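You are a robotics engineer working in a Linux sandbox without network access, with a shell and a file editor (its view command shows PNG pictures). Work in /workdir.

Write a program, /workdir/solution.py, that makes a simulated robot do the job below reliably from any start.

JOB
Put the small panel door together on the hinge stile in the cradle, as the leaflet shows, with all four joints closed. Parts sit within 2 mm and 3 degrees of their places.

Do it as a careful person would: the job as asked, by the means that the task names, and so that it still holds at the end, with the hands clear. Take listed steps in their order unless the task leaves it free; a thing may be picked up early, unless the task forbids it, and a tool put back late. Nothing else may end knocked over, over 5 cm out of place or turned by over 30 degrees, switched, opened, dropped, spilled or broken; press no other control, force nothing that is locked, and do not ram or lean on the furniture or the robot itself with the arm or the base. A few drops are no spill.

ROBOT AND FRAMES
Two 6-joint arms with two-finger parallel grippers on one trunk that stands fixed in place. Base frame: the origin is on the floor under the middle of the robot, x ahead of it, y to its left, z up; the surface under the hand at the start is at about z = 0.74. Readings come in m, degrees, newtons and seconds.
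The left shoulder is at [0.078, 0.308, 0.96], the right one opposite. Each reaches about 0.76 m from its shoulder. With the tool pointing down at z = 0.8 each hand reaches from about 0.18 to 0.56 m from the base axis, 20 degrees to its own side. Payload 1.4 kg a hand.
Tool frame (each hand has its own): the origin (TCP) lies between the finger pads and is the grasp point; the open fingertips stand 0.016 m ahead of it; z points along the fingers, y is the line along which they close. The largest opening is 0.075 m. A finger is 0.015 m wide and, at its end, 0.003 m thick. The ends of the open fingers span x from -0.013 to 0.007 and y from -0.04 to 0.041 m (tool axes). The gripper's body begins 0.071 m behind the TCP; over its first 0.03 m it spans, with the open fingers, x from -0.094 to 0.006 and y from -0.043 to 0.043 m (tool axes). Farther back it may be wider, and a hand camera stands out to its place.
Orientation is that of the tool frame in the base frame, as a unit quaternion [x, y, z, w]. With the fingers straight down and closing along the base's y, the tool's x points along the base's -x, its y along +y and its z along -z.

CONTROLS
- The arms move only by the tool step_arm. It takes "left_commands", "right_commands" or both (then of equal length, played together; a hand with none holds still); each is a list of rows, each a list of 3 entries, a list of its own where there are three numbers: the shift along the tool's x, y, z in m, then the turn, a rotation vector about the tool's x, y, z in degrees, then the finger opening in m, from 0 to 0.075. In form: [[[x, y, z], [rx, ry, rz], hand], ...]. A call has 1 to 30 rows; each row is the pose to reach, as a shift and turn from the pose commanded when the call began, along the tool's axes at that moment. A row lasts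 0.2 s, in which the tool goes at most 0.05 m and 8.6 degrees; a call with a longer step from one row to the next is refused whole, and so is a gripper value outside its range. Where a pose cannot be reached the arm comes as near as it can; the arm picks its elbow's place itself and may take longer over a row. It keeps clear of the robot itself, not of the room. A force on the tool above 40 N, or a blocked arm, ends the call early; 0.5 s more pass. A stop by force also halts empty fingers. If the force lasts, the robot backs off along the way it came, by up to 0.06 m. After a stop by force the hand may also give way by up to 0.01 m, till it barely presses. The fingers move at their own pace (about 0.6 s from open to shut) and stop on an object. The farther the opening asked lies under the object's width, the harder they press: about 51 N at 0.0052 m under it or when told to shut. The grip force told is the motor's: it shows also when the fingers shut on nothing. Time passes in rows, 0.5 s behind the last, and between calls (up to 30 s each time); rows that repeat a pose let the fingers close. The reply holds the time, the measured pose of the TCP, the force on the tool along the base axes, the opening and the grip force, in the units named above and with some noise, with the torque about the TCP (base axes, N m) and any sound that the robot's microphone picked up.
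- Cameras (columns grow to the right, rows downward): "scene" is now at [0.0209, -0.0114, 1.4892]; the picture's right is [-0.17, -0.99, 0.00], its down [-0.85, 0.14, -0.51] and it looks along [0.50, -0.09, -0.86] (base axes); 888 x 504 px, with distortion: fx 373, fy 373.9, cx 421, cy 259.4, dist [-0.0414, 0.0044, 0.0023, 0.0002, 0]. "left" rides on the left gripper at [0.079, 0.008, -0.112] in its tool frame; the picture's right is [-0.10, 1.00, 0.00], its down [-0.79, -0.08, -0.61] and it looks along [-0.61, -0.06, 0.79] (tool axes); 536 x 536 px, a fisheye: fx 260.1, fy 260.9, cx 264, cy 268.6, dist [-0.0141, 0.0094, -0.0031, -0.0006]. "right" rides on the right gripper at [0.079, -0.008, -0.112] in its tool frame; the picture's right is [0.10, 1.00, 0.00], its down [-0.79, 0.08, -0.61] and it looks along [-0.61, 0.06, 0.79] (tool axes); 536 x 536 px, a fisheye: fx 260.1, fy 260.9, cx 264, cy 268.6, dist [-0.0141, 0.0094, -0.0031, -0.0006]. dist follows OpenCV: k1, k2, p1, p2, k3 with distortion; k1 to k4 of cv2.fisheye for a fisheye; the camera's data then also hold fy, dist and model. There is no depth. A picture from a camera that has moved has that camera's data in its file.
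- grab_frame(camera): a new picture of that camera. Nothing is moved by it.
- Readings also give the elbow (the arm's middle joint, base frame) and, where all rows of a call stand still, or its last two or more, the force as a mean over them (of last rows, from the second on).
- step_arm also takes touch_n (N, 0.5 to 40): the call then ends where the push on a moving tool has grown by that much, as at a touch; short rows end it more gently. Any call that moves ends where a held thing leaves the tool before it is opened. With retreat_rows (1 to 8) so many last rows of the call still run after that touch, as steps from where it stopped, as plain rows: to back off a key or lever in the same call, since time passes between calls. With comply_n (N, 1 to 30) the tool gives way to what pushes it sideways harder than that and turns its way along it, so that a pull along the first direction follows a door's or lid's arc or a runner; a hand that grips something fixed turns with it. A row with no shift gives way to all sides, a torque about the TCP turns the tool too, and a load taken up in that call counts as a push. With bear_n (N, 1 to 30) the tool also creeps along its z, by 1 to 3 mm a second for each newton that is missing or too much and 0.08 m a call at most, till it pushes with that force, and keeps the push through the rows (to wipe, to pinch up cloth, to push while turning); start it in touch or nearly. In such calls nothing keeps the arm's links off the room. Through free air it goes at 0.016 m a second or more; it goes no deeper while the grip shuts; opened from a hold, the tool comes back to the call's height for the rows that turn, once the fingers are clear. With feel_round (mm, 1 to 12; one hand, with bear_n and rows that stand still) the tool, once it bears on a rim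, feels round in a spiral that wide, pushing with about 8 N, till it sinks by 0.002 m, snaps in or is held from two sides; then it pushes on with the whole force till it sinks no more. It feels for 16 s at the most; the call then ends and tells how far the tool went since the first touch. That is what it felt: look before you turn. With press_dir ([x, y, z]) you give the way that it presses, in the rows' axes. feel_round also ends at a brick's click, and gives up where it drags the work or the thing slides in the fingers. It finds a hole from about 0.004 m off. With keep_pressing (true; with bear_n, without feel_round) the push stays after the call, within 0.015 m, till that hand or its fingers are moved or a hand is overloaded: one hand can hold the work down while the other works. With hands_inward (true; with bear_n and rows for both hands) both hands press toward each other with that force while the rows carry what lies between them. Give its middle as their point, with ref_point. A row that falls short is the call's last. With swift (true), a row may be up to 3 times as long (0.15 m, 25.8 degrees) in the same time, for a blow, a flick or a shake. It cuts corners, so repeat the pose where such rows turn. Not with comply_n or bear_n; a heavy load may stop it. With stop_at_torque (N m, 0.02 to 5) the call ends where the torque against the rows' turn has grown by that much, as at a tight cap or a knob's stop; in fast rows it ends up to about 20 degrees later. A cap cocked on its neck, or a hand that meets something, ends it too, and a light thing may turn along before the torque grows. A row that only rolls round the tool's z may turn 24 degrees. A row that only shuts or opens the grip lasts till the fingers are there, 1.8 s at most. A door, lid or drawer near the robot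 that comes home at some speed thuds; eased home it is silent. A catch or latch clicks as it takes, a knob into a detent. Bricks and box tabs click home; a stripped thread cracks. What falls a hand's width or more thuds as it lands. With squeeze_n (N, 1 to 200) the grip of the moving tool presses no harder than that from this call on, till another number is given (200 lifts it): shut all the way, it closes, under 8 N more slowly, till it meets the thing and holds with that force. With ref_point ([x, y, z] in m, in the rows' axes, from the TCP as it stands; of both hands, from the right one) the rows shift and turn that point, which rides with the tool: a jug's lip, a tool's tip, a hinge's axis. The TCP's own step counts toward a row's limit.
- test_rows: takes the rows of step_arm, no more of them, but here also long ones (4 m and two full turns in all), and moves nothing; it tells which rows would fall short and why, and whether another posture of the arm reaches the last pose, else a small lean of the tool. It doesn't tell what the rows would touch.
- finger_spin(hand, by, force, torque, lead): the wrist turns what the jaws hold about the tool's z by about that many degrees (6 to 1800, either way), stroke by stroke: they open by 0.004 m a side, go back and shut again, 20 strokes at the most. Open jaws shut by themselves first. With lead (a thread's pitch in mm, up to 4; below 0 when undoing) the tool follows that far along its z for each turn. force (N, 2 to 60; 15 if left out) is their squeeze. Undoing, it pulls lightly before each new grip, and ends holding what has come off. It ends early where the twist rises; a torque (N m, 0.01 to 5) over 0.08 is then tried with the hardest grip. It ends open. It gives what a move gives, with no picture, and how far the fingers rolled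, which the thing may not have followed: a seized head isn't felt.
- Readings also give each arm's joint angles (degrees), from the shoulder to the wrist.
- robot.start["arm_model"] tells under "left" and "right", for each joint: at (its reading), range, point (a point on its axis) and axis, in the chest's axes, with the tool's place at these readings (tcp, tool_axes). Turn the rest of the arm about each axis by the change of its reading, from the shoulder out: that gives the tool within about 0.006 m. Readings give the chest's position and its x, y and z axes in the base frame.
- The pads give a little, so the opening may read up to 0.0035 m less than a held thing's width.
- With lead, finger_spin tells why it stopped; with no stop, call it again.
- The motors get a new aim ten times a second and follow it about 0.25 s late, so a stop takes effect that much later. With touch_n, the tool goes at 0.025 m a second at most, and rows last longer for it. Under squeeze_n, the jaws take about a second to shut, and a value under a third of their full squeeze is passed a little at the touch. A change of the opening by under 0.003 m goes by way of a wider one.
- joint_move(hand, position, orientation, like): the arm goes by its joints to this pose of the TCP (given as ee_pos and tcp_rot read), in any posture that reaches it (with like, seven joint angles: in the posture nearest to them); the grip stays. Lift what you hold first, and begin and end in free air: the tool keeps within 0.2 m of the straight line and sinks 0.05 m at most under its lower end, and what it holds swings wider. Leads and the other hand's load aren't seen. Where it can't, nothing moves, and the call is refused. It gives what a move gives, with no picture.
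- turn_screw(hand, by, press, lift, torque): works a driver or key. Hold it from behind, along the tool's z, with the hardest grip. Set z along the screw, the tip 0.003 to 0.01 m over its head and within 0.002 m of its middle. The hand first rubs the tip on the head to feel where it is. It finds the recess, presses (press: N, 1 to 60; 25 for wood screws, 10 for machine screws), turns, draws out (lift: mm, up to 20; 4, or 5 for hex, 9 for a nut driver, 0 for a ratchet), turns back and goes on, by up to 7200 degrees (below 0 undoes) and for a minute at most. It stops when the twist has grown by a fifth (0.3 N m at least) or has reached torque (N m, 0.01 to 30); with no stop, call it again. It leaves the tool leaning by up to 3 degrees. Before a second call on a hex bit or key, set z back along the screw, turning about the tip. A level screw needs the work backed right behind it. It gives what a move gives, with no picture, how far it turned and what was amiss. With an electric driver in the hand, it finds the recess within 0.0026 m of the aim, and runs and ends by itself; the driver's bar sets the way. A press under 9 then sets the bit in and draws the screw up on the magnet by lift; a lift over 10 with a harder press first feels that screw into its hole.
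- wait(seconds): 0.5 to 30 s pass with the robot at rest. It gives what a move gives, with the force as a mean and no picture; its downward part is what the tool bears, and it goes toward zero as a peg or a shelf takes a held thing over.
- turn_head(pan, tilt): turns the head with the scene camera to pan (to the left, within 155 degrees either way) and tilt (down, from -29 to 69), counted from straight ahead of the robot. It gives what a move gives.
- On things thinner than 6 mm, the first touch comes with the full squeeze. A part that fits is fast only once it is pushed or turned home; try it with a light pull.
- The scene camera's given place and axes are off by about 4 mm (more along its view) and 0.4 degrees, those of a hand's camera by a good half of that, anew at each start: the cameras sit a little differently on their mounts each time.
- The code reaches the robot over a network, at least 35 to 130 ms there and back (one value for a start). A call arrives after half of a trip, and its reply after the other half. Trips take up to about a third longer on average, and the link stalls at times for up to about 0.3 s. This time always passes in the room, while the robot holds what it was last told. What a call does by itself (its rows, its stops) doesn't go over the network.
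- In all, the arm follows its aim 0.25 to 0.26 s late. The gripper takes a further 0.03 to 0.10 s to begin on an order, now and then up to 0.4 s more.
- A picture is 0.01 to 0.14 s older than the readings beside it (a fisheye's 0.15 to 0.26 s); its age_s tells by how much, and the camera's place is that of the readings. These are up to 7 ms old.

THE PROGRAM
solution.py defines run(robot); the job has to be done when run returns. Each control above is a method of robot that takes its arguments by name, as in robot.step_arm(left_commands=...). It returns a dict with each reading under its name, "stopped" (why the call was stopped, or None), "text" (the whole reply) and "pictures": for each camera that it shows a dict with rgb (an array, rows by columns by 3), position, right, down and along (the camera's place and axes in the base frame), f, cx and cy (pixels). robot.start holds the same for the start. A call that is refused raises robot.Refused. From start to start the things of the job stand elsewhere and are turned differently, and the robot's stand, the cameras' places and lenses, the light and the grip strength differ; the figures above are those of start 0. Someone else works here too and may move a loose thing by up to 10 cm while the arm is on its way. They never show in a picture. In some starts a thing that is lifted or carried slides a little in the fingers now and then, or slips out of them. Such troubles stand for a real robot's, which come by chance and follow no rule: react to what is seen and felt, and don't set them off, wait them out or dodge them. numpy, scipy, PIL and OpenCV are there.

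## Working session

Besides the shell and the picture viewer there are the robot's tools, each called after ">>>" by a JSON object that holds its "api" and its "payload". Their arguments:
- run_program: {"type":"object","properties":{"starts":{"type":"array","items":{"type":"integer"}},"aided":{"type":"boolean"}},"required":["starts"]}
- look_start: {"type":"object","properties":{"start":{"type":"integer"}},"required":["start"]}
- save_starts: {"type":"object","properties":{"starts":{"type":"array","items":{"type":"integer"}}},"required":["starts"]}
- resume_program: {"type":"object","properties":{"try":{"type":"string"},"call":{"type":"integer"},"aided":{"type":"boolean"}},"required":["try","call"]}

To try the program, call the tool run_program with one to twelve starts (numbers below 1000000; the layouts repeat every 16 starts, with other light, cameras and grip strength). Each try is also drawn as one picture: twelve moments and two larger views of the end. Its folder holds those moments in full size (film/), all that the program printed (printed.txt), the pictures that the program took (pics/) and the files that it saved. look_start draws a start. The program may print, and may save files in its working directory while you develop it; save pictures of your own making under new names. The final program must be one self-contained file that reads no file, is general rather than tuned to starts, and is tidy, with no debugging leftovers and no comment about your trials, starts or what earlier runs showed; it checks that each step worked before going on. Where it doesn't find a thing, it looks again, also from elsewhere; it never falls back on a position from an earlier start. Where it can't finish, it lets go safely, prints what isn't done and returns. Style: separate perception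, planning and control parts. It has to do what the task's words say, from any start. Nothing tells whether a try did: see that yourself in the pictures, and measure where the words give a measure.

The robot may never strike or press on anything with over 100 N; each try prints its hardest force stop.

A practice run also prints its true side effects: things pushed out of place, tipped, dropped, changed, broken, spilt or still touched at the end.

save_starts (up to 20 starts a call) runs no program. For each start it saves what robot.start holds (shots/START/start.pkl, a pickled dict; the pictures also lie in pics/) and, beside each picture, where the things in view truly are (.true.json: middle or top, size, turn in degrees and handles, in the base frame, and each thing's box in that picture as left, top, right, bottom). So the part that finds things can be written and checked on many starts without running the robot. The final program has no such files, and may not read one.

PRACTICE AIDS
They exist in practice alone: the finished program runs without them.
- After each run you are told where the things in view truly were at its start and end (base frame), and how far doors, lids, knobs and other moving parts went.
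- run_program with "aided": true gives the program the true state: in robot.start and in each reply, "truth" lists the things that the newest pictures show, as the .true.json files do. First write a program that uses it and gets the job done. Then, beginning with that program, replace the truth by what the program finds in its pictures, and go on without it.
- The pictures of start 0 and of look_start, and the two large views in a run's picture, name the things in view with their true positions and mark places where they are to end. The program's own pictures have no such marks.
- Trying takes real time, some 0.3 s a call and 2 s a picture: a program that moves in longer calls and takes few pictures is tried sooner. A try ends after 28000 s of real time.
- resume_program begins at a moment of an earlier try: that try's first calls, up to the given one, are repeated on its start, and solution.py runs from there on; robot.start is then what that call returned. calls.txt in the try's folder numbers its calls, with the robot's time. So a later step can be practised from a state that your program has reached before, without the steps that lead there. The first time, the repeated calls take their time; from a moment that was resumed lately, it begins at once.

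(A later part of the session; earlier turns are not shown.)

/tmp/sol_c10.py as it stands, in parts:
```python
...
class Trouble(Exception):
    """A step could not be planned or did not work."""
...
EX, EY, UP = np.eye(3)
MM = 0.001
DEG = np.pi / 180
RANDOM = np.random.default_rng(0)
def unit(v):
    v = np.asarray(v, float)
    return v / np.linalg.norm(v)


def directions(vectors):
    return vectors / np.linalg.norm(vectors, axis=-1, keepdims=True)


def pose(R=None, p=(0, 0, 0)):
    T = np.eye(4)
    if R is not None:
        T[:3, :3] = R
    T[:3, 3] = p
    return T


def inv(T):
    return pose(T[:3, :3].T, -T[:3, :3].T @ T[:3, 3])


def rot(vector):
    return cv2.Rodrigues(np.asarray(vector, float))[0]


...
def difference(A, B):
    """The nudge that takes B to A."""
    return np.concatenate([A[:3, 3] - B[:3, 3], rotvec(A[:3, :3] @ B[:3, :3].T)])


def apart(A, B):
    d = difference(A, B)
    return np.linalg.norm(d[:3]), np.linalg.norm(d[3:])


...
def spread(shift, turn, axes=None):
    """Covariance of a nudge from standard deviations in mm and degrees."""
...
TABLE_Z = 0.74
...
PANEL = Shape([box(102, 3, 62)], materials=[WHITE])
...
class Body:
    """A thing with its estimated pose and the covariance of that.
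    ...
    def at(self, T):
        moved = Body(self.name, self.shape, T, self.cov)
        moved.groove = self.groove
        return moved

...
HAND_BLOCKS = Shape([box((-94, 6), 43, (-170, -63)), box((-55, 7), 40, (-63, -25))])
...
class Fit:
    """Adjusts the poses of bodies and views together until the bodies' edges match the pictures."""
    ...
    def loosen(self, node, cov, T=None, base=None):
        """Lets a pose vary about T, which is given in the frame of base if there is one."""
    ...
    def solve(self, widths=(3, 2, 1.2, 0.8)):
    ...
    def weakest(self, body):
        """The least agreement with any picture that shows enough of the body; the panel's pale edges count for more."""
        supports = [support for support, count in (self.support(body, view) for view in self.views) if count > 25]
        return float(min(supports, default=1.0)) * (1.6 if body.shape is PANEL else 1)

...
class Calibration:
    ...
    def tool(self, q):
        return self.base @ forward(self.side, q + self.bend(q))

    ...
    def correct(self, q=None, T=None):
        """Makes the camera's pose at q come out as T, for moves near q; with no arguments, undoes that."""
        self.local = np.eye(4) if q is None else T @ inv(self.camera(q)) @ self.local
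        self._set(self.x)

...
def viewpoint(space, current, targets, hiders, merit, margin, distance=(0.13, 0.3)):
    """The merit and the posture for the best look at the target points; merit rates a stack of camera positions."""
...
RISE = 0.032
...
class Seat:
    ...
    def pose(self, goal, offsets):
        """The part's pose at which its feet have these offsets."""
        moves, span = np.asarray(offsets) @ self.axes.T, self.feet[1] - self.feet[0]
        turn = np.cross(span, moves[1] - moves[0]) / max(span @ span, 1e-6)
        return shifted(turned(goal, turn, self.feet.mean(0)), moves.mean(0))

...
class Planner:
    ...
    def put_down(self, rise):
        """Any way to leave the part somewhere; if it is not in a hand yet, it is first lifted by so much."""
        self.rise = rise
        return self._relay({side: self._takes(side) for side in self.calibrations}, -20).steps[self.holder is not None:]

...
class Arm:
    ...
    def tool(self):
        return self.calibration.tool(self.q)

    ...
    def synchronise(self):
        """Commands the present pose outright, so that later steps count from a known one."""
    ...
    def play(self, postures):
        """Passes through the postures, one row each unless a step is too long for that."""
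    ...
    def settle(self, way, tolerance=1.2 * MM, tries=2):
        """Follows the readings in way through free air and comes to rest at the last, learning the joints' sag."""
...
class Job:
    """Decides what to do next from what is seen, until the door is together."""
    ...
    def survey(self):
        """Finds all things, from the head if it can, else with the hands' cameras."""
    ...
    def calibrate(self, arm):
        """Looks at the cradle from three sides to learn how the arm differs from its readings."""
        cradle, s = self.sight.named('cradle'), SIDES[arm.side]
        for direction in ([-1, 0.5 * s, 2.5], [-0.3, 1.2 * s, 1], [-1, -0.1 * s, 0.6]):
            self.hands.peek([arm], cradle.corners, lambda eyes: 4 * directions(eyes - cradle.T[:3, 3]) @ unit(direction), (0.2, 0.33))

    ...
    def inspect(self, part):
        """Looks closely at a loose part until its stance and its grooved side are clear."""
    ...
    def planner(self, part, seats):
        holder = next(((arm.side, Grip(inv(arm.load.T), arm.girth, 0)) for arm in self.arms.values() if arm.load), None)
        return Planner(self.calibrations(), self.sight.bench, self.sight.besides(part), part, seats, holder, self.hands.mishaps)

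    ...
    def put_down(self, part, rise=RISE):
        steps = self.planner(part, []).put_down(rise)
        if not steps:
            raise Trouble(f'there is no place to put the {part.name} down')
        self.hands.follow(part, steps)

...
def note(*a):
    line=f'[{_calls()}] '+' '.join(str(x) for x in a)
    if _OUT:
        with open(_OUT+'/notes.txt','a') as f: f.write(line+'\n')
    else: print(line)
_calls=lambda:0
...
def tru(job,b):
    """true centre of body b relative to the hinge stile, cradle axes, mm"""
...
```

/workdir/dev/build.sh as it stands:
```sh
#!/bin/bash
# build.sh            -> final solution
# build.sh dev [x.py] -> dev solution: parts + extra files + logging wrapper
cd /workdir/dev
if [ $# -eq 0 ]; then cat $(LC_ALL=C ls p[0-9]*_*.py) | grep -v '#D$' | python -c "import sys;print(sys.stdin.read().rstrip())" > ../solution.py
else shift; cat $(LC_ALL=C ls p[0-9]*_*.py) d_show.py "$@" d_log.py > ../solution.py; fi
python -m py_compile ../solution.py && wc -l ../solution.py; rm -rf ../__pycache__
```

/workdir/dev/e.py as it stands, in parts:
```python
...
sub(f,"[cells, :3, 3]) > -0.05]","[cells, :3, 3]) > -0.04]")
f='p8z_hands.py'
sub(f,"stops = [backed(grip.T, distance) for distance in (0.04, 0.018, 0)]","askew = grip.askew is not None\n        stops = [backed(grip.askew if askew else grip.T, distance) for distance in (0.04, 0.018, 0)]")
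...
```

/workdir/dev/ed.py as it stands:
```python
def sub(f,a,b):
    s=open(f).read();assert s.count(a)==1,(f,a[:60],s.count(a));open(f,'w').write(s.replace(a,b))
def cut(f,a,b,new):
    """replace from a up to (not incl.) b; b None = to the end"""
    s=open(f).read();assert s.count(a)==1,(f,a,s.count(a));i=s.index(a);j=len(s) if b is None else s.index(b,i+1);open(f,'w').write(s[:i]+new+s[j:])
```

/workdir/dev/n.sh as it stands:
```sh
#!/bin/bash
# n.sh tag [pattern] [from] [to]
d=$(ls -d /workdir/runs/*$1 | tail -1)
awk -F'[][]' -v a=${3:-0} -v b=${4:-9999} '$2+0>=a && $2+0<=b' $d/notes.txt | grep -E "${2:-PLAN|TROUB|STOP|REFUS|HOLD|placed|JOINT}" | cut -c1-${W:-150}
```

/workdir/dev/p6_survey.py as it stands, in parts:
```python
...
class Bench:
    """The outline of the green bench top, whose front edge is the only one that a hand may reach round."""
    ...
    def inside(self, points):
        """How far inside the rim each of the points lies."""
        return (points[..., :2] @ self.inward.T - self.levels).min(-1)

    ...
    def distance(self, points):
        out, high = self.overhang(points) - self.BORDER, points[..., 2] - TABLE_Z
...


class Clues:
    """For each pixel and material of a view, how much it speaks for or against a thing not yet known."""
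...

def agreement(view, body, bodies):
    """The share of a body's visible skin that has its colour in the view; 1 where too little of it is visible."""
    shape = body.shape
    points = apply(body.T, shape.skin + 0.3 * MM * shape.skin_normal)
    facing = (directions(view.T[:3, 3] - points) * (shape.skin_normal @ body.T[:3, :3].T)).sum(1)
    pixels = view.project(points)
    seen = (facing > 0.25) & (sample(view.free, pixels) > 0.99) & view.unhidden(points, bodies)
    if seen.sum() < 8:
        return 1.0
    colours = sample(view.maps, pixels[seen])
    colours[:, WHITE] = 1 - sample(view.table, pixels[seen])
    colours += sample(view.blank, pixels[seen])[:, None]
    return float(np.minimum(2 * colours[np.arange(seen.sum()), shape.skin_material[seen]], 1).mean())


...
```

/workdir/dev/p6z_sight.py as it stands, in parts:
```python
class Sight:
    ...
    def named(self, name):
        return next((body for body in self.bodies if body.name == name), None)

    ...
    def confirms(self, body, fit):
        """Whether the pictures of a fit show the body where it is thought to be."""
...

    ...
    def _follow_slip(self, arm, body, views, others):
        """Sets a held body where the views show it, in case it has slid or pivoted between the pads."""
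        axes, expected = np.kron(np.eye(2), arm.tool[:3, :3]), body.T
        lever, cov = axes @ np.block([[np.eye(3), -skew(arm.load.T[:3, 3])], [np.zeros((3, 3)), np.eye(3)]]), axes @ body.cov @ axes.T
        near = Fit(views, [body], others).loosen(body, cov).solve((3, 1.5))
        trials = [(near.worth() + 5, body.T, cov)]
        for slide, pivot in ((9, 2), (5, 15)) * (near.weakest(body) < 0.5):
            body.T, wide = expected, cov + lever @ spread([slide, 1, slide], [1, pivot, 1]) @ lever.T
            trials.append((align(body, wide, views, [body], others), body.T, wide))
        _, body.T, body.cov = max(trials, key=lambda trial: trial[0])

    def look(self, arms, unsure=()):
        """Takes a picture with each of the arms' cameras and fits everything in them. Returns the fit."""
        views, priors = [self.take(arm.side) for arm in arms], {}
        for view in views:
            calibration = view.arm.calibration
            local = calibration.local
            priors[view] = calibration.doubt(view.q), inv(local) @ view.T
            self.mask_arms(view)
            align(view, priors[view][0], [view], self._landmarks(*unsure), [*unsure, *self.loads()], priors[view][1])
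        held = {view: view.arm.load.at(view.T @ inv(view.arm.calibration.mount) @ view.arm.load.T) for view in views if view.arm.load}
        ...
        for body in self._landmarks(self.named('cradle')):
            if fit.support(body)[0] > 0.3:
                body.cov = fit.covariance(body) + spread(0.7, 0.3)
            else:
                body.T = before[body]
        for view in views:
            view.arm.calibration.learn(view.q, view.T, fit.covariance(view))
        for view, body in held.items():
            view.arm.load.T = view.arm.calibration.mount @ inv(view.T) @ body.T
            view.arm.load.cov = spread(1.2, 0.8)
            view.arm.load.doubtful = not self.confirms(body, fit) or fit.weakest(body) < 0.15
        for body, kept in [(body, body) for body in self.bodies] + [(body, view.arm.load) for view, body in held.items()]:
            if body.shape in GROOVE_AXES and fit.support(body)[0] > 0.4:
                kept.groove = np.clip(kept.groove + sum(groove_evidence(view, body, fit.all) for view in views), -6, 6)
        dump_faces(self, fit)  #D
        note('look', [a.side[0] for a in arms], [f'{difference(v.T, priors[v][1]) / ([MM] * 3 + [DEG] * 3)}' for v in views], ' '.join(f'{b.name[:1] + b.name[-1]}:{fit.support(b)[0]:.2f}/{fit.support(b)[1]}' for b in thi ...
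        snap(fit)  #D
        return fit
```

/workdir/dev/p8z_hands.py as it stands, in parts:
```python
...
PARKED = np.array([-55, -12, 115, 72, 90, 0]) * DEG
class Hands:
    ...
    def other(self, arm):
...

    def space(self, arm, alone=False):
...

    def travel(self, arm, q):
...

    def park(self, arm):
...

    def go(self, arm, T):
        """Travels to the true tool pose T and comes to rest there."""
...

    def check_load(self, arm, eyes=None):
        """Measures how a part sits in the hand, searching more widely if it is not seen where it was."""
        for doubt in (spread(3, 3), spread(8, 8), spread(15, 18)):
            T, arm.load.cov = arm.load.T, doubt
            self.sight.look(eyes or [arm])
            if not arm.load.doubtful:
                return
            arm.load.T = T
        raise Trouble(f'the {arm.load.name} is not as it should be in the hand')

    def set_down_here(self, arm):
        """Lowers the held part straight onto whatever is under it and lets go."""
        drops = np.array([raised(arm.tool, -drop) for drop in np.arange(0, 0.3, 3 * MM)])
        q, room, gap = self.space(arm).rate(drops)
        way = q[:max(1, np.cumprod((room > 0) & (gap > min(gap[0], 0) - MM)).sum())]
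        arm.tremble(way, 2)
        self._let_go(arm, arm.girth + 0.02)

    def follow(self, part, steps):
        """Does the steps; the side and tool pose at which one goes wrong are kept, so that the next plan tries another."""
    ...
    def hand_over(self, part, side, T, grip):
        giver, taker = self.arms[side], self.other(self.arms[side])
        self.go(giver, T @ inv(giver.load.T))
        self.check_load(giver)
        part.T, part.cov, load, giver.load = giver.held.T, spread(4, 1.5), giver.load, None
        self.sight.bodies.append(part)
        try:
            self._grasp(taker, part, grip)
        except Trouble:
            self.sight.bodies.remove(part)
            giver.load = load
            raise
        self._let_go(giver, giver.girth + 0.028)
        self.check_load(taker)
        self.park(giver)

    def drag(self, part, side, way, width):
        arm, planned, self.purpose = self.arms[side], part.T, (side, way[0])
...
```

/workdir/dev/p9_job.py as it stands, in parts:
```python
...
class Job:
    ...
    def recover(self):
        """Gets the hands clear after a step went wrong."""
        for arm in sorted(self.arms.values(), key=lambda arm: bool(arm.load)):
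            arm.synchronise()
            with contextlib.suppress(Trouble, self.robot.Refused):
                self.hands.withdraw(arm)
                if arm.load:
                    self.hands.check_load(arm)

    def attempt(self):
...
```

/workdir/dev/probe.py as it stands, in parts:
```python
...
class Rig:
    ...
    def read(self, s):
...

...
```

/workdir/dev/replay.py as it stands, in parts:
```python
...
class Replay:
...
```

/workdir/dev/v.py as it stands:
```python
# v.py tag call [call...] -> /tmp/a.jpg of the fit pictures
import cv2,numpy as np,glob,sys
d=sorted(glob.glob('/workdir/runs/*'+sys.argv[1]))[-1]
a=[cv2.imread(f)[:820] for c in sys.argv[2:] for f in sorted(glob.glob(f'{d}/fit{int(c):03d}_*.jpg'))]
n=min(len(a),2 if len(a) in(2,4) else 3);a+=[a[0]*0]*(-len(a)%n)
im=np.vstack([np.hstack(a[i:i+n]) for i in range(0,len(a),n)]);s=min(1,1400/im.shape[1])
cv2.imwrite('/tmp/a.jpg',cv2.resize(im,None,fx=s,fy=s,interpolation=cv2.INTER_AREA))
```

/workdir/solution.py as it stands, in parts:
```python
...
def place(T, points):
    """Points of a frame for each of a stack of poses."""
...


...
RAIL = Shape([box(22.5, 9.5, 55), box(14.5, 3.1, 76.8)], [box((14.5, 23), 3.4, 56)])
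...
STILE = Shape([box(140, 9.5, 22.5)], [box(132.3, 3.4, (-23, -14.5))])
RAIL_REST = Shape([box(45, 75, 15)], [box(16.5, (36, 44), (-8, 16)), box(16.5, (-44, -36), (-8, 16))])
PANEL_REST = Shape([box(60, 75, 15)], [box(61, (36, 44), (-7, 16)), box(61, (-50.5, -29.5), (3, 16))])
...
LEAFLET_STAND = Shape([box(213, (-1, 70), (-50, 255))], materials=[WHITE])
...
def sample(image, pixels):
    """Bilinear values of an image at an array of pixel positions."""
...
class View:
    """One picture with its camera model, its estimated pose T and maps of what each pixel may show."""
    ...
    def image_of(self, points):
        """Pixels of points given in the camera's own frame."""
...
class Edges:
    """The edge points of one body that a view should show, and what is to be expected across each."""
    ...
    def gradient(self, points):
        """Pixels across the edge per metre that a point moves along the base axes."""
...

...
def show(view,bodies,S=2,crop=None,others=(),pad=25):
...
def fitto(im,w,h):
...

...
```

```bash
cd /workdir/dev; mkdir -p bak/c11; cp p*.py bak/c11/; python - <<'E'
from ed import *
sub('p6z_sight.py',"""        for slide, pivot in ((9, 2), (5, 15)) * (near.weakest(body) < 0.5):
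""","""        edge_on = body.shape is PANEL and all(abs(unit(view.T[:3, 3] - body.T[:3, 3]) @ body.T[:3, 1]) < 0.25 for view in views)
        for slide, pivot in ((9, 2), (5, 15)) * (near.weakest(body) < 0.5 and not edge_on):
""")
sub('p6z_sight.py',"""            view.arm.load.T = view.arm.calibration.mount @ inv(view.T) @ body.T
            view.arm.load.cov = spread(1.2, 0.8)
            view.arm.load.doubtful = not self.confirms(body, fit) or fit.weakest(body) < 0.15
""","""            load = view.arm.load
            load.cov, load.doubtful = spread(1.2, 0.8), not self.confirms(body, fit) or fit.weakest(body) < 0.15
            if not load.doubtful:
                load.T = view.arm.calibration.mount @ inv(view.T) @ body.T
""")
sub('p6z_sight.py',"""    def look(self, arms, unsure=()):
""","""    def find_load(self, arm, watcher):
        \"\"\"Finds with the watcher's camera how a part sits in the arm's hand, however far it has slid or pivoted.\"\"\"
        view, before = self.look([watcher]).views[0], arm.load.T
        arm.load.T = inv(arm.tool) @ find_held(arm.held, arm.tool, view, self.bodies, self.bench)
        arm.load.cov = spread(3, 3)
        self.look([arm, watcher])
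        note('find_load', difference(arm.load.T, before) / ([MM] * 3 + [DEG] * 3), arm.load.doubtful)  #D
        if arm.load.doubtful:
            arm.load.T = before

    def look(self, arms, unsure=()):
""")
sub('p6_survey.py',"""def agreement(view, body, bodies):
""","""def find_held(body, tool, view, known, bench):
    \"\"\"The pose of a held body, slid and pivoted between the pads, that best accounts for what the view leaves unexplained.\"\"\"
    clues, sigma = Clues(view, known, bench), np.array([0.03, 25 * DEG, 0.03])

    def moved(draws):
        moves = np.tile(np.eye(4), (len(draws), 1, 1))
        moves[:, :3, :3], moves[:, :3, 3] = Rotation.from_rotvec(np.outer(draws[:, 1] * sigma[1], EY)).as_matrix(), draws * sigma * [1, 0, 1]
        return tool @ moves @ inv(tool) @ body.T

    def rate(draws):
        poses = moved(draws)
        between_pads = body.at(np.eye(4)).distance(np.linalg.inv(poses)[:, :3] @ tool @ [0, 0, 0.008, 1]) < 6 * MM
        return clues.rate(body.shape, poses) + between_pads - 0.02 * (draws ** 2).sum(1)

    draws = np.vstack([np.zeros(3), RANDOM.normal(size=(2500, 3))])
    for scale in (0.25, 0.12, 0.06, 0.03):
        best = draws[np.argsort(-rate(draws))[:10]]
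        draws = np.vstack([best, np.repeat(best, 30, 0) + scale * RANDOM.normal(size=(300, 3))])
    trials = []
    for T in (body.T, *moved(best[:1])):
        trial = body.at(T)
        worth = Fit([view], [trial], known).loosen(trial, spread([5, 2, 5], [2, 4, 2], tool)).solve().worth()
        trials.append((worth, trial.T))
    return max(trials, key=lambda trial: trial[0])[1]


def agreement(view, body, bodies):
""")
cut('p8z_hands.py',"    def check_load(self, arm, eyes=None):","    def set_down_here(","""    def look_over(self, arm):
        \"\"\"Lets the other hand see the held part from the side and against the bench, where a slide or a pivot shows.\"\"\"
        watcher, held, bench = self.other(arm), arm.held, self.sight.bench
        watcher.calibration.correct()

        def merit(eyes):
            rays = held.corners - eyes[:, None]
            behind = eyes[:, None] + rays * ((TABLE_Z - eyes[:, 2:]) / np.minimum(rays[..., 2], -1e-3))[..., None]
            frontal = np.abs(directions(eyes - held.T[:3, 3]) @ arm.tool[:3, 1])
            return 5 * np.minimum(frontal, 0.7) + 3 * (bench.inside(behind) > 0).mean(1)

        hiders = self.sight.bodies + [Body('hand', HAND_BLOCKS, arm.tool)]
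        q = viewpoint(self.space(watcher), watcher.q, held.corners, hiders, merit, 0.05, (0.2, 0.33))[1]
        if q is not None:
            self.travel(watcher, q)
            watcher.settle([q], tries=1)
            self.sight.find_load(arm, watcher)

    def check_load(self, arm, eyes=None):
        \"\"\"Measures how a part sits in the hand. Unless it is to be done with the given eyes, the other hand helps in case of doubt.\"\"\"
        for doubt in (spread(3, 3), spread(8, 8)):
            arm.load.cov = doubt
            fit = self.sight.look(eyes or [arm])
            if not arm.load.doubtful:
                break
        if not eyes and (arm.load.doubtful or arm.load.shape is PANEL and fit.weakest(fit.bodies[-1]) < 0.5):
            self.look_over(arm)
            self.park(self.other(arm))
        if arm.load.doubtful:
            raise Trouble(f'the {arm.load.name} is not as it should be in the hand')

""")
sub('p8z_hands.py',"""        self.check_load(giver)
        part.T,""","""        if part.shape is PANEL:
            self.look_over(giver)
        self.check_load(giver, [giver])
        part.T,""")
sub('p8z_hands.py',"""        self.check_load(taker)
        self.park(giver)
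""","""        self.park(giver)
        self.check_load(taker)
""")
E
cat > e13.py <<'E'
def run(robot):
    job=Job(robot);H=job.hands
    for arm in job.arms.values():
        arm.synchronise();arm.play([PARKED])
    job.survey()
    for arm in job.arms.values(): job.calibrate(arm)
    rnd=np.random.default_rng(1)
    for name in ('panel','stile','rail 1'):
        part=job.sight.named(name);job.inspect(part);part=job.sight.named(name)
        steps=job.planner(part,[]).put_down(RISE)
        if not steps: print(name,'no plan');continue
        H.follow(part,steps[:1]);arm=job.arms[steps[0][1]];good=arm.load.T.copy();q0=arm.q.copy()
        for k in range(5 if name=='panel' else 2):
            try:
                if k:
                    for _ in range(3000):
                        T=pose(Rotation.random(random_state=rnd).as_matrix(),rnd.uniform([.38,-.12,.92],[.55,.12,1.08]))@inv(good)
                        q,room,gap=H.space(arm).rate(T[None])
                        if room[0]>8 and gap[0]>.05: break
                    H.go(arm,T)
                d=rnd.normal(size=3)*[.02,20*DEG,.02]*(1 if name=='panel' else .6)
                arm.load.T=pose(rot(EY*d[1]),d*[1,0,1])@good
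                try: H.check_load(arm)
                except Trouble as e: print('  ',e)
                print(name,k,d/[MM,DEG,MM],'->',difference(arm.load.T,good)/([MM]*3+[DEG]*3),tru(H,arm.held),'call',_calls())
                if apart(arm.load.T,good)[0]>.008: arm.load.T=good.copy()
            except Trouble as e:
                print('fail',e)
                if not arm.load: break
        if arm.load:
            try: job.put_down(arm.held)
            except Trouble as e: print('put',e);return
E
./build.sh dev e13.py
```

```text
2702 ../solution.py
```

>>> {"api": "run_program", "payload": {"starts": [156,153], "aided": true}}

```text
start 156: the program ran to its end; ended at 395 s after 156 calls; force stops 0; side effects: none; picture: runs/028_start156/film.png
truly, at the start (base frame, m): door rail middle [0.46, 0.025, 0.749], turned 152.0 degrees; door rail middle [0.67, -0.09, 0.774], turned 99.0 degrees; plywood panel middle [0.51, -0.36, 0.81], turned 28.0 degrees; plain stile middle [0.548, -0.43, 0.78], turned 28.0 degrees; panel rest middle [0.529, -0.395, 0.755], turned 28.0 degrees; hinge stile middle [0.6, -0.06, 0.774], turned -90.0 degrees; rail rest middle [0.59, 0.23, 0.755], turned -90.0 degrees
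truly, at the end (base frame, m): door rail middle [0.491, -0.063, 0.749], turned 152.0 degrees; door rail middle [0.67, -0.09, 0.774], turned 99.0 degrees; plywood panel middle [0.535, -0.344, 0.81], turned 27.0 degrees; plain stile middle [0.573, -0.415, 0.78], turned 27.0 degrees; hinge stile middle [0.6, -0.06, 0.774], turned -90.0 degrees; rail rest middle [0.59, 0.23, 0.755], turned -90.0 degrees; panel rest middle [0.527, -0.393, 0.755], turned 27.0 degrees; leaflet middle [0.854, -0.15, 0.873], turned -106.0 degrees
panel 0 [ 6.9 16.4  6.6] -> [ 9.5  0.2  5.4 -0.4 13.4 -0.3] est-true [  4.2  -4.5 -10.3] tilt 1 call 42
panel 1 [-16.4  14.6 -10. ] -> [-10.3   2.1 -12.6   1.8  11.6  -1.9] est-true [ 4.8 -1.  14.4] tilt 31 call 46
panel 2 [-21.1 -18.   -7.8] -> [-0.8 -1.3 -2.5 -0.5 -1.1  0.5] est-true [0.4 0.3 1.4] tilt 86 call 56
panel 3 [  3.4  11.  -21.3] -> [-1.2 -0.7 -2.6 -0.3 -0.5  0.2] est-true [2.  1.2 1.7] tilt 51 call 66
panel 4 [ 17.2  -0.8 -35.6] -> [ 17.1  -0.5 -35.5   0.5  -0.8  -0.2] est-true [  6.  -18.8  34.1] tilt 36 call 70
stile 0 [ 7.5 10.3 -5.4] -> [-12.   -6.    8.6   2.  -14.7   1. ] est-true [ 3.1 15.5  6.8] tilt 179 call 114
stile 1 [-14.4  13.3 -10.7] -> [-6.9 -0.2 -3.8  0.1 -0.1  0. ] est-true [ 5.1 -2.5  7.4] tilt 141 call 118
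CRASH Trouble('the rail 1 is not where it was') [('run', 2657), ('follow', 2119), ('take', 2127), ('_grasp', 2054), ('_behold', 2042)]
calls 156 cpu 69

start 153: the program ran to its end; ended at 468 s after 183 calls; force stops 0; side effects: none; picture: runs/028_start153/film.png
truly, at the start (base frame, m): door rail middle [0.731, 0.353, 0.749], turned -160.0 degrees; door rail middle [0.445, 0.149, 0.749], turned 15.0 degrees; plywood panel middle [0.466, -0.186, 0.81], turned 5.0 degrees; plain stile middle [0.473, -0.266, 0.78], turned 5.0 degrees; rail rest middle [0.472, 0.313, 0.755], turned -78.0 degrees; panel rest middle [0.47, -0.226, 0.755], turned 5.0 degrees
truly, at the end (base frame, m): door rail middle [0.446, 0.151, 0.749], turned 0.0 degrees; plywood panel middle [0.438, -0.188, 0.81], turned 6.0 degrees; plain stile middle [0.444, -0.268, 0.78], turned 6.0 degrees; rail rest middle [0.472, 0.313, 0.755], turned -78.0 degrees; hinge stile middle [0.55, 0.04, 0.774], turned -90.0 degrees; panel rest middle [0.47, -0.225, 0.755], turned 5.0 degrees; leaflet middle [0.844, 0.021, 0.873], turned -70.0 degrees
panel 0 [ 6.9 16.4  6.6] -> [ 9.9  0.2  4.4 -0.5 11.6 -0.3] est-true [ 1.8 -5.  -9.7] tilt 1 call 42
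panel 1 [-16.4  14.6 -10. ] -> [ 7.   0.1  8.   0.   0.2 -0. ] est-true [-0.5  1.9 -2.8] tilt 30 call 52
panel 2 [-21.1 -18.   -7.8] -> [ 9.3 -1.1  7.8 -0.4 -0.3  0.3] est-true [-1.9  0.3  0. ] tilt 86 call 63
panel 3 [  3.4  11.  -21.3] -> [13.1 -1.2  9.2 -0.2  0.3  0.2] est-true [0.1 1.3 0.1] tilt 49 call 73
panel 4 [ 17.2  -0.8 -35.6] -> [ 17.2  -1.1 -35.7   1.3  -0.9  -0.7] no truth call 77
stile 0 [ 7.5 10.3 -5.4] -> [ 0.  0.  0.  0.  0. -0.] est-true [ 2.1 -2.3 -0.7] tilt 179 call 121
stile 1 [-14.1  12.6  10.4] -> [14.   0.7 28.1 -0.4 15.7 -0.1] est-true [ -1.7  24.3 -19.8] tilt 127 call 125
rail 1 0 [-8.6 10.8  1.5] -> [ 0.  0. -0.  0. -0. -0.] est-true [1.4 1.2 0.7] tilt 90 call 169
rail 1 1 [-14.2   1.9  13.3] -> [-0.1  0.2  0.5  0.  -0.  -0. ] est-true [ 1.9 -0.4 -0.4] tilt 137 call 173
calls 183 cpu 84
```

```bash
cd /workdir/dev; python - <<'E'
from ed import *
cut('p8z_hands.py',"    def check_load(self, arm, eyes=None):","    def set_down_here(","""    def check_load(self, arm, eyes=None):
        \"\"\"Measures how a part sits in the hand, searching more widely if it is not seen where it was.\"\"\"
        for doubt in (spread(3, 3), spread(8, 8)):
            arm.load.cov = doubt
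            self.sight.look(eyes or [arm])
            if not arm.load.doubtful:
                return
        raise Trouble(f'the {arm.load.name} is not as it should be in the hand')

""")
sub('p8z_hands.py',"""        if part.shape is PANEL:
            self.look_over(giver)
        self.check_load(giver, [giver])
""","""        self.look_over(giver)
        if giver.load.doubtful:
            self.check_load(giver)
""")
sub('p8z_hands.py',"""        self.park(giver)
        self.check_load(taker)
""","""        self.check_load(taker)
        self.park(giver)
""")
sub('p9_job.py',"""                    self.hands.check_load(arm)
""","""                    self.hands.look_over(arm)
""")
sub('e13.py',"try: H.check_load(arm)","try: H.look_over(arm);H.park(H.other(arm))")
sub('e13.py',"range(5 if name=='panel' else 2)","range(4 if name=='panel' else 3)")
sub('e13.py',"for name in ('panel','stile','rail 1'):","for name in ('rail 2','stile','panel'):")
sub('e13.py',"default_rng(1)","default_rng(int(robot.start['left_ee_pos'][0]*1e4))")
E
./build.sh dev e13.py
```

```text
2698 ../solution.py
```

>>> {"api": "run_program", "payload": {"starts": [157,160], "aided": true}}

```text
start 157: the program ran to its end; ended at 577 s after 217 calls; force stops 0; side effects: door panel is still touched; picture: runs/029_start157/film.png
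truly, at the start (base frame, m): door rail middle [0.397, 0.146, 0.749], turned 18.0 degrees; door rail middle [0.382, 0.387, 0.749], turned -103.0 degrees; plywood panel middle [0.456, -0.203, 0.81], turned 7.0 degrees; plain stile middle [0.466, -0.283, 0.78], turned 7.0 degrees; hinge stile middle [0.5, 0.04, 0.774], turned -90.0 degrees; panel rest middle [0.461, -0.243, 0.755], turned 7.0 degrees; rail rest middle [0.536, 0.333, 0.755], turned -99.0 degrees
truly, at the end (base frame, m): door rail middle [0.397, 0.146, 0.749], turned 18.0 degrees; door rail middle [0.367, 0.323, 0.749], turned -28.0 degrees; plywood panel middle [0.466, -0.208, 0.838], turned 7.0 degrees; plain stile middle [0.47, -0.282, 0.78], turned 8.0 degrees; panel rest middle [0.461, -0.243, 0.755], turned 7.0 degrees; hinge stile middle [0.5, 0.04, 0.774], turned -90.0 degrees; leaflet middle [0.748, 0.162, 0.873], turned -87.0 degrees
rail 2 0 [-13.4  10.9  -1.6] -> [ 0.   0.  -0.1 -0.1 -0.  -0. ] est-true [-2.6 -0.8  2.7] tilt 90 call 54
rail 2 1 [  9.6 -17.9  13. ] -> [ 4.6 -0.4  4.4 -1.1 -1.1 -0.2] est-true [-1.1  1.5  0.9] tilt 79 call 63
rail 2 2 [-13.5   2.8  13.8] -> [ 4.6 -0.3  3.5  0.4 -0.9 -0.1] est-true [-1.9  0.4  2.6] tilt 136 call 72
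stile 0 [14.7  4.5 -3.4] -> [-1.2  0.3  0.8 -0.5  0.1  0.2] est-true [ 0.9 -0.5 -0.7] tilt 179 call 112
stile 1 [-11.8  19.6  16.4] -> [ 0.6  0.5 13.7  0.5 -6.6  0.2] est-true [-0.9  0.4  2.9] tilt 117 call 121
stile 2 [  5.9   9.9 -14.9] -> [  6.5  -0.2  18.9   1.9 -11.2  -0.5] est-true [1.6 1.3 0.9] tilt 99 call 130
panel 0 [-20.1  14.6 -11.8] -> [-0.9 -0.1 -2.   0.  -0.1  0.1] est-true [ 0.3 -0.   0.2] tilt 1 call 179
panel 1 [  2.4 -11.5 -17.3] -> [ -0.8   0.  -16.4  -0.  -11.5   0. ] no truth call 188
panel 2 [37.9  5.3 24.6] -> [18.9 -1.9 33.2  0.1 -2.3  1.2] est-true [2.4 1.5 2.3] tilt 52 call 197
panel 3 [ 17.6 -16.3   4.9] -> [18.5 -0.4 32.5 -0.3 -2.7  0.4] est-true [ 2.7  0.8 -0.5] tilt 51 call 206
put the panel is not as it should be in the hand
calls 217 cpu 101

start 160: the program ran to its end; ended at 145 s after 47 calls; force stops 0; side effects: none; picture: runs/029_start160/film.png
truly, at the start (base frame, m): door rail middle [0.655, 0.076, 0.749], turned 155.0 degrees; door rail middle [0.364, 0.401, 0.749], turned 28.0 degrees; plywood panel middle [0.542, -0.384, 0.81], turned -14.0 degrees; plain stile middle [0.523, -0.462, 0.78], turned -14.0 degrees; hinge stile middle [0.5, -0.11, 0.774], turned -90.0 degrees; rail rest middle [0.471, 0.221, 0.755], turned -114.0 degrees; panel rest middle [0.533, -0.423, 0.755], turned -14.0 degrees
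truly, at the end (base frame, m): door rail middle [0.655, 0.076, 0.749], turned 155.0 degrees; door rail middle [0.364, 0.401, 0.749], turned 28.0 degrees; plywood panel middle [0.542, -0.384, 0.81], turned -14.0 degrees; plain stile middle [0.523, -0.462, 0.78], turned -14.0 degrees; hinge stile middle [0.5, -0.11, 0.774], turned -90.0 degrees; leaflet middle [0.84, -0.075, 0.873], turned -96.0 degrees; rail rest middle [0.471, 0.221, 0.755], turned -114.0 degrees
CRASH Trouble('the right arm cannot reach') [('follow', 2115), ('take', 2123), ('_grasp', 2059), ('glide', 1970), ('line', 1965)]
calls 47 cpu 26
```

```bash
cd /workdir/dev; W=200 ./n.sh 029_start157 '.' 180 198; python v.py 029_start157 186 188 121 
```

```text
[181]   settle [ 0.1 -4.5 -3.2 -8.9 -1.5  1.4] 8.7mm 1.68 bias [ 0.1 -2.4  2.9 -0.7  0.   0.5]
[185] look ['l'] ['[ 0.2 -0.1 -0.8  0.   0.1 -0.1]'] ce:0.52/243 rt:0.76/30 se:0.58/3
[187]   confirms panel 0.11 176 1.0
[187] look ['r', 'l'] ['[-1.  -0.3 -1.6 -0.2  0.2  0.1]', '[ 0.2 -0.2 -0.5  0.   0.  -0.1]'] ce:0.50/563 pt:0.65/110 rt:0.74/34 r1:0.56/32 se:0.66/82 pl:0.11/176
[187] find_load [-3.1 -0.6  2.  -0.2  0.8 -0.1] True
[194] look ['l'] ['[ 0.2  0.4 -0.6  0.1 -0.3 -0.2]'] ce:0.69/51 pt:0.63/9 se:0.78/41
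[196]   confirms panel 0.26 212 1.0
[196] look ['r', 'l'] ['[-0.7  1.  -0.1 -0.1  0.1  0. ]', '[ 0.3  0.8 -0.4  0.1 -0.1 -0. ]'] ce:0.55/315 pt:0.63/9 rt:0.70/75 r1:0.53/62 r2:0.46/63 se:0.75/41 pl:0.26/212
[196] find_load [-20.4  -1.9   9.3   0.2  -7.6   1.2] FalseTraceback (most recent call last):
  File "/workdir/dev/v.py", line 5, in <module>
    n=min(len(a),2 if len(a) in(2,4) else 3);a+=[a[0]*0]*(-len(a)%n)
                                                 ~^^^
IndexError: list index out of range
```

View /tmp/a.jpg

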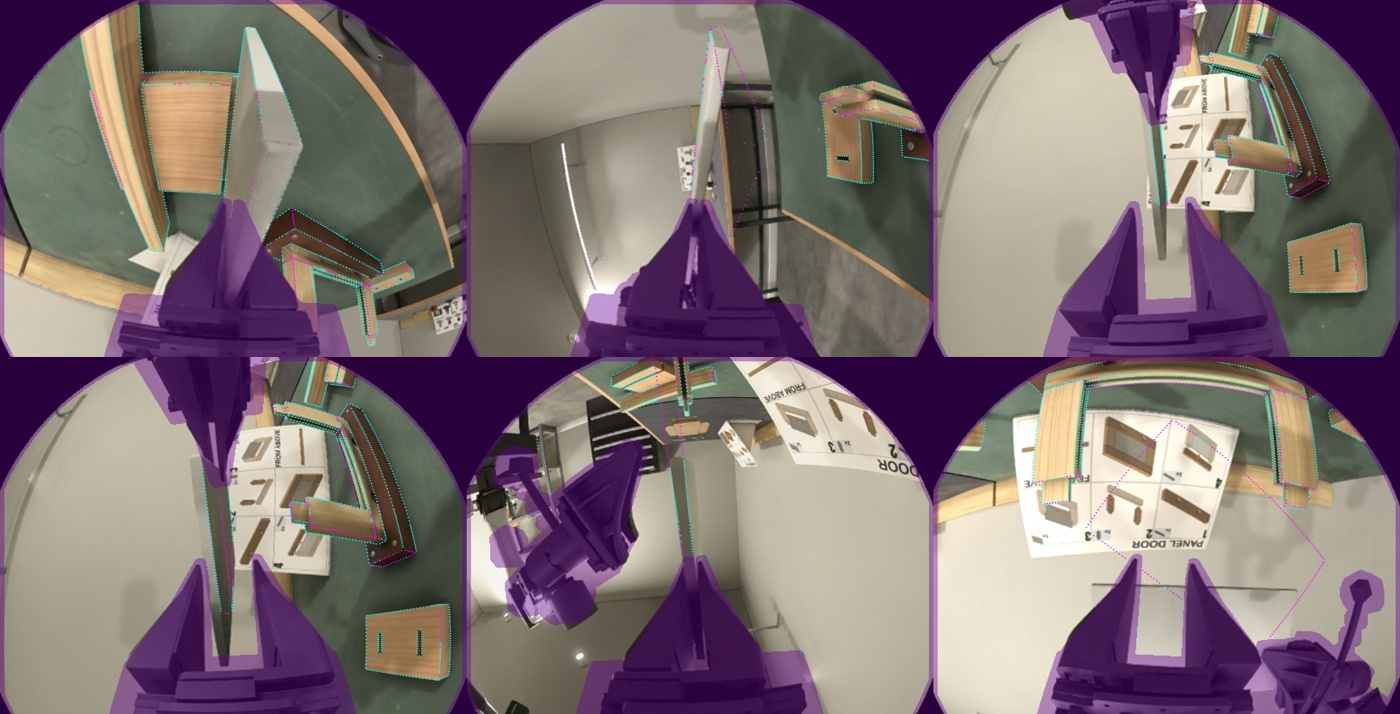

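```bash
cd /workdir/dev; python v.py 029_start157 187 196; python -c "
import cv2;a=cv2.imread('/tmp/a.jpg');cv2.imwrite('/tmp/a.jpg',cv2.resize(a,None,fx=.75,fy=.75,interpolation=cv2.INTER_AREA))"
```

```text
(no output)
```

View /tmp/a.jpg

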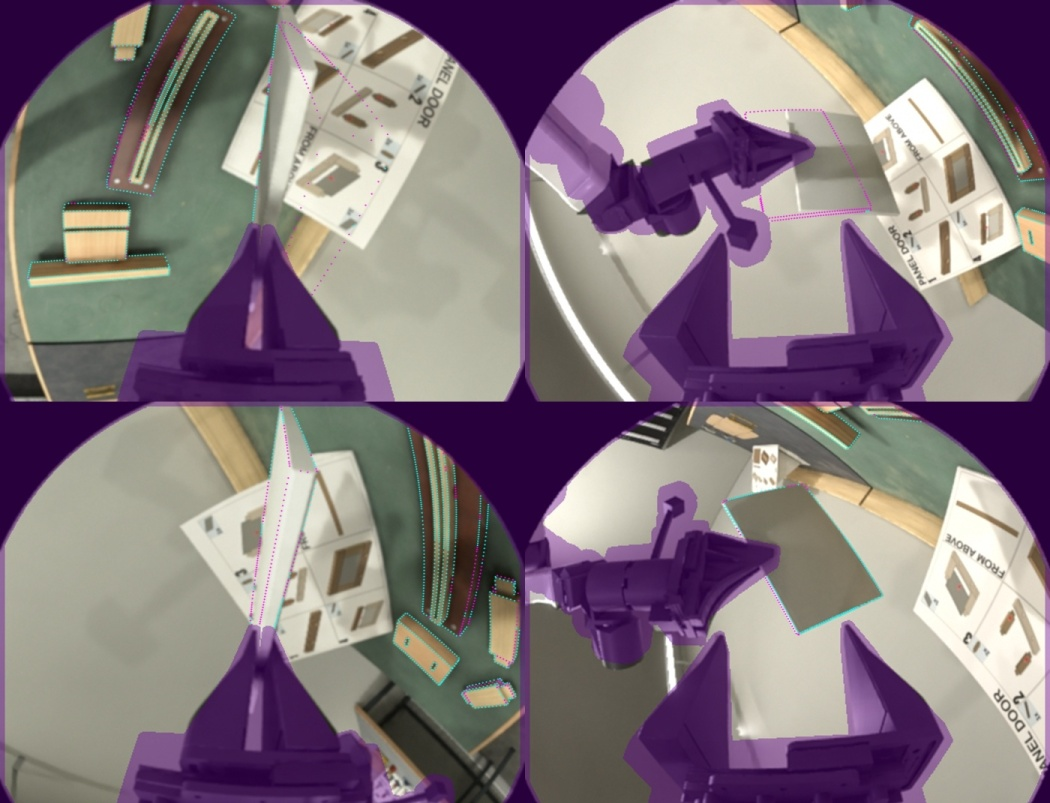

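```bash
cd /workdir/dev; cat > rp3.py <<'E'
"""collects the arguments of find_held from a replay"""
import sys,numpy as np,pickle
from replay import Replay,End
G={};exec(compile(open('/workdir/solution.py').read(),'sol','exec'),G)
for k in ('checkpoint','snap','dump_faces'): G[k]=lambda *a:0
R=Replay(sys.argv[1]);old=G['find_held'];out=[]
sh={id(G[k]):k for k in 'CRADLE RAIL PANEL STILE RAIL_REST PANEL_REST LEAFLET_STAND'.split()}
def fh(body,tool,view,known,bench):
    T=old(body,tool,view,known,bench)
    out.append(dict(call=R.i,body=(body.name,sh[id(body.shape)],body.T.copy()),tool=tool,view={k:v for k,v in vars(view).items() if k!='arm'},known=[(b.name,sh[id(b.shape)],b.T.copy()) for b in known],bench=vars(bench),T=T))
    return T
G['find_held']=fh
try: G['run'](R)
except End as e: print(e)
pickle.dump(out,open(f'/tmp/held_{sys.argv[1]}.pkl','wb'));print(len(out))
E
python rp3.py 029_start157 | tail -3
python - <<'E'
from ed import *
cut('p6_survey.py',"def find_held(body","def agreement(view",'''def find_held(body, tool, view, known, bench):
    """The pose of a held body, slid and pivoted between the pads, whose colour and outline best match the view."""
    shape, clues, sigma = body.shape, Clues(view, known, bench), np.array([0.03, 25 * DEG, 0.03])
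    edges = Edges(view, body, [body], spacing=12.0, masked=False)
    rim = edges.index[edges.outward != 0]
    if not len(rim):
        return body.T
    slope = np.dstack(np.gradient(cv2.GaussianBlur(view.light, (0, 0), 2.5))[::-1])
    slope *= (view.free / (np.linalg.norm(slope, axis=-1) + 0.004))[..., None]

    def moved(draws):
        moves = np.tile(np.eye(4), (len(draws), 1, 1))
        moves[:, :3, :3], moves[:, :3, 3] = Rotation.from_rotvec(np.outer(draws[:, 1] * sigma[1], EY)).as_matrix(), draws * sigma * [1, 0, 1]
        return tool @ moves @ inv(tool) @ body.T

    def rate(draws):
        poses = moved(draws)
        pixels, onward = (view.image_of(place(inv(view.T) @ poses, shape.points[rim] + step * shape.along[rim])) for step in (0, MM))
        tangent, found = directions(onward - pixels), sample(slope, pixels)
        outline = np.abs((found * tangent[..., ::-1] * [1, -1]).sum(-1)) - np.abs((found * tangent).sum(-1))
        between_pads = body.at(np.eye(4)).distance(np.linalg.inv(poses)[:, :3] @ tool @ [0, 0, 0.008, 1]) < 6 * MM
        return 2 * outline.mean(1) + clues.rate(shape, poses) + between_pads - 0.01 * (draws ** 2).sum(1)

    draws = np.vstack([np.zeros(3), RANDOM.normal(size=(15000, 3))])
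    for scale in (0.12, 0.06, 0.03, 0):
        best = draws[np.argsort(-np.concatenate([rate(draws[i:i + 1000]) for i in range(0, len(draws), 1000)]))[:20]]
        draws = np.vstack([best, np.repeat(best, 30, 0) + scale * RANDOM.normal(size=(600, 3))])
    body = body.at(moved(best[:1])[0])
    Fit([view], [body], known).loosen(body, spread([5, 2, 5], [2, 4, 2], tool)).solve()
    return body.T


''')
E
cat > heldtest.py <<'E'
from dv import *
ims=[]
for f in glob.glob('/tmp/held_*.pkl'):
  for c in pickle.load(open(f,'rb')):
    v=View.__new__(View);vars(v).update(c['view']);b=Bench.__new__(Bench);vars(b).update(c['bench'])
    mk=lambda n,s,T:Body(n,globals()[s],T);body=mk(*c['body']);known=[mk(*k) for k in c['known']];t=time.time();tool=c['tool']
    T=find_held(body,tool,v,known,b);dt=time.time()-t;res=[]
    for k in range(int(sys.argv[1])):
        d=RANDOM.normal(size=3)*[.025,20*DEG,.025]
        res.append(apart(find_held(body.at(tool@pose(rot(EY*d[1]),d*[1,0,1])@inv(tool)@T),tool,v,known,b),T)[0]/MM)
    print(c['call'],body.name,np.array(apart(T,c['T']))/[MM,DEG],round(dt,1),np.round(res))
    ims.append(fitto(show(v,[body.at(T)],1)[:400],400,300))
ims+=[ims[0]*0]*(-len(ims)%4);cv2.imwrite('/tmp/a.jpg',np.vstack([np.hstack(ims[i:i+4]) for i in range(0,len(ims),4)]))
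E
python heldtest.py 8
```

```text
put the panel is not as it should be in the hand
calls 217 cpu 105
10
50 rail 2 [0.04 0.11] 0.8 [1. 1. 1. 1. 1. 1. 1. 1.]
60 rail 2 [6.66 0.04] 0.7 [7. 1. 1. 1. 1. 1. 1. 1.]
69 rail 2 [0.63 0.07] 0.7 [ 1.  1.  1.  1. 24.  1.  1.  0.]
109 stile [1.18 0.64] 0.8 [0. 0. 0. 0. 0. 0. 0. 0.]
118 stile [26.13  2.38] 0.7 [24.  1. 24. 24. 46. 24. 24. 24.]
127 stile [0.08 0.01] 0.8 [1. 1. 1. 1. 1. 1. 1. 1.]
176 panel [0.06 0.01] 0.9 [0. 0. 0. 0. 0. 0. 0. 0.]
185 panel [54.45  7.9 ] 0.9 [0. 1. 1. 1. 1. 0. 0. 0.]
194 panel [21.8  0.5] 0.9 [0. 0. 0. 0. 0. 0. 0. 0.]
203 panel [0.78 0.13] 0.8 [1. 1. 1. 1. 1. 1. 1. 1.]
```

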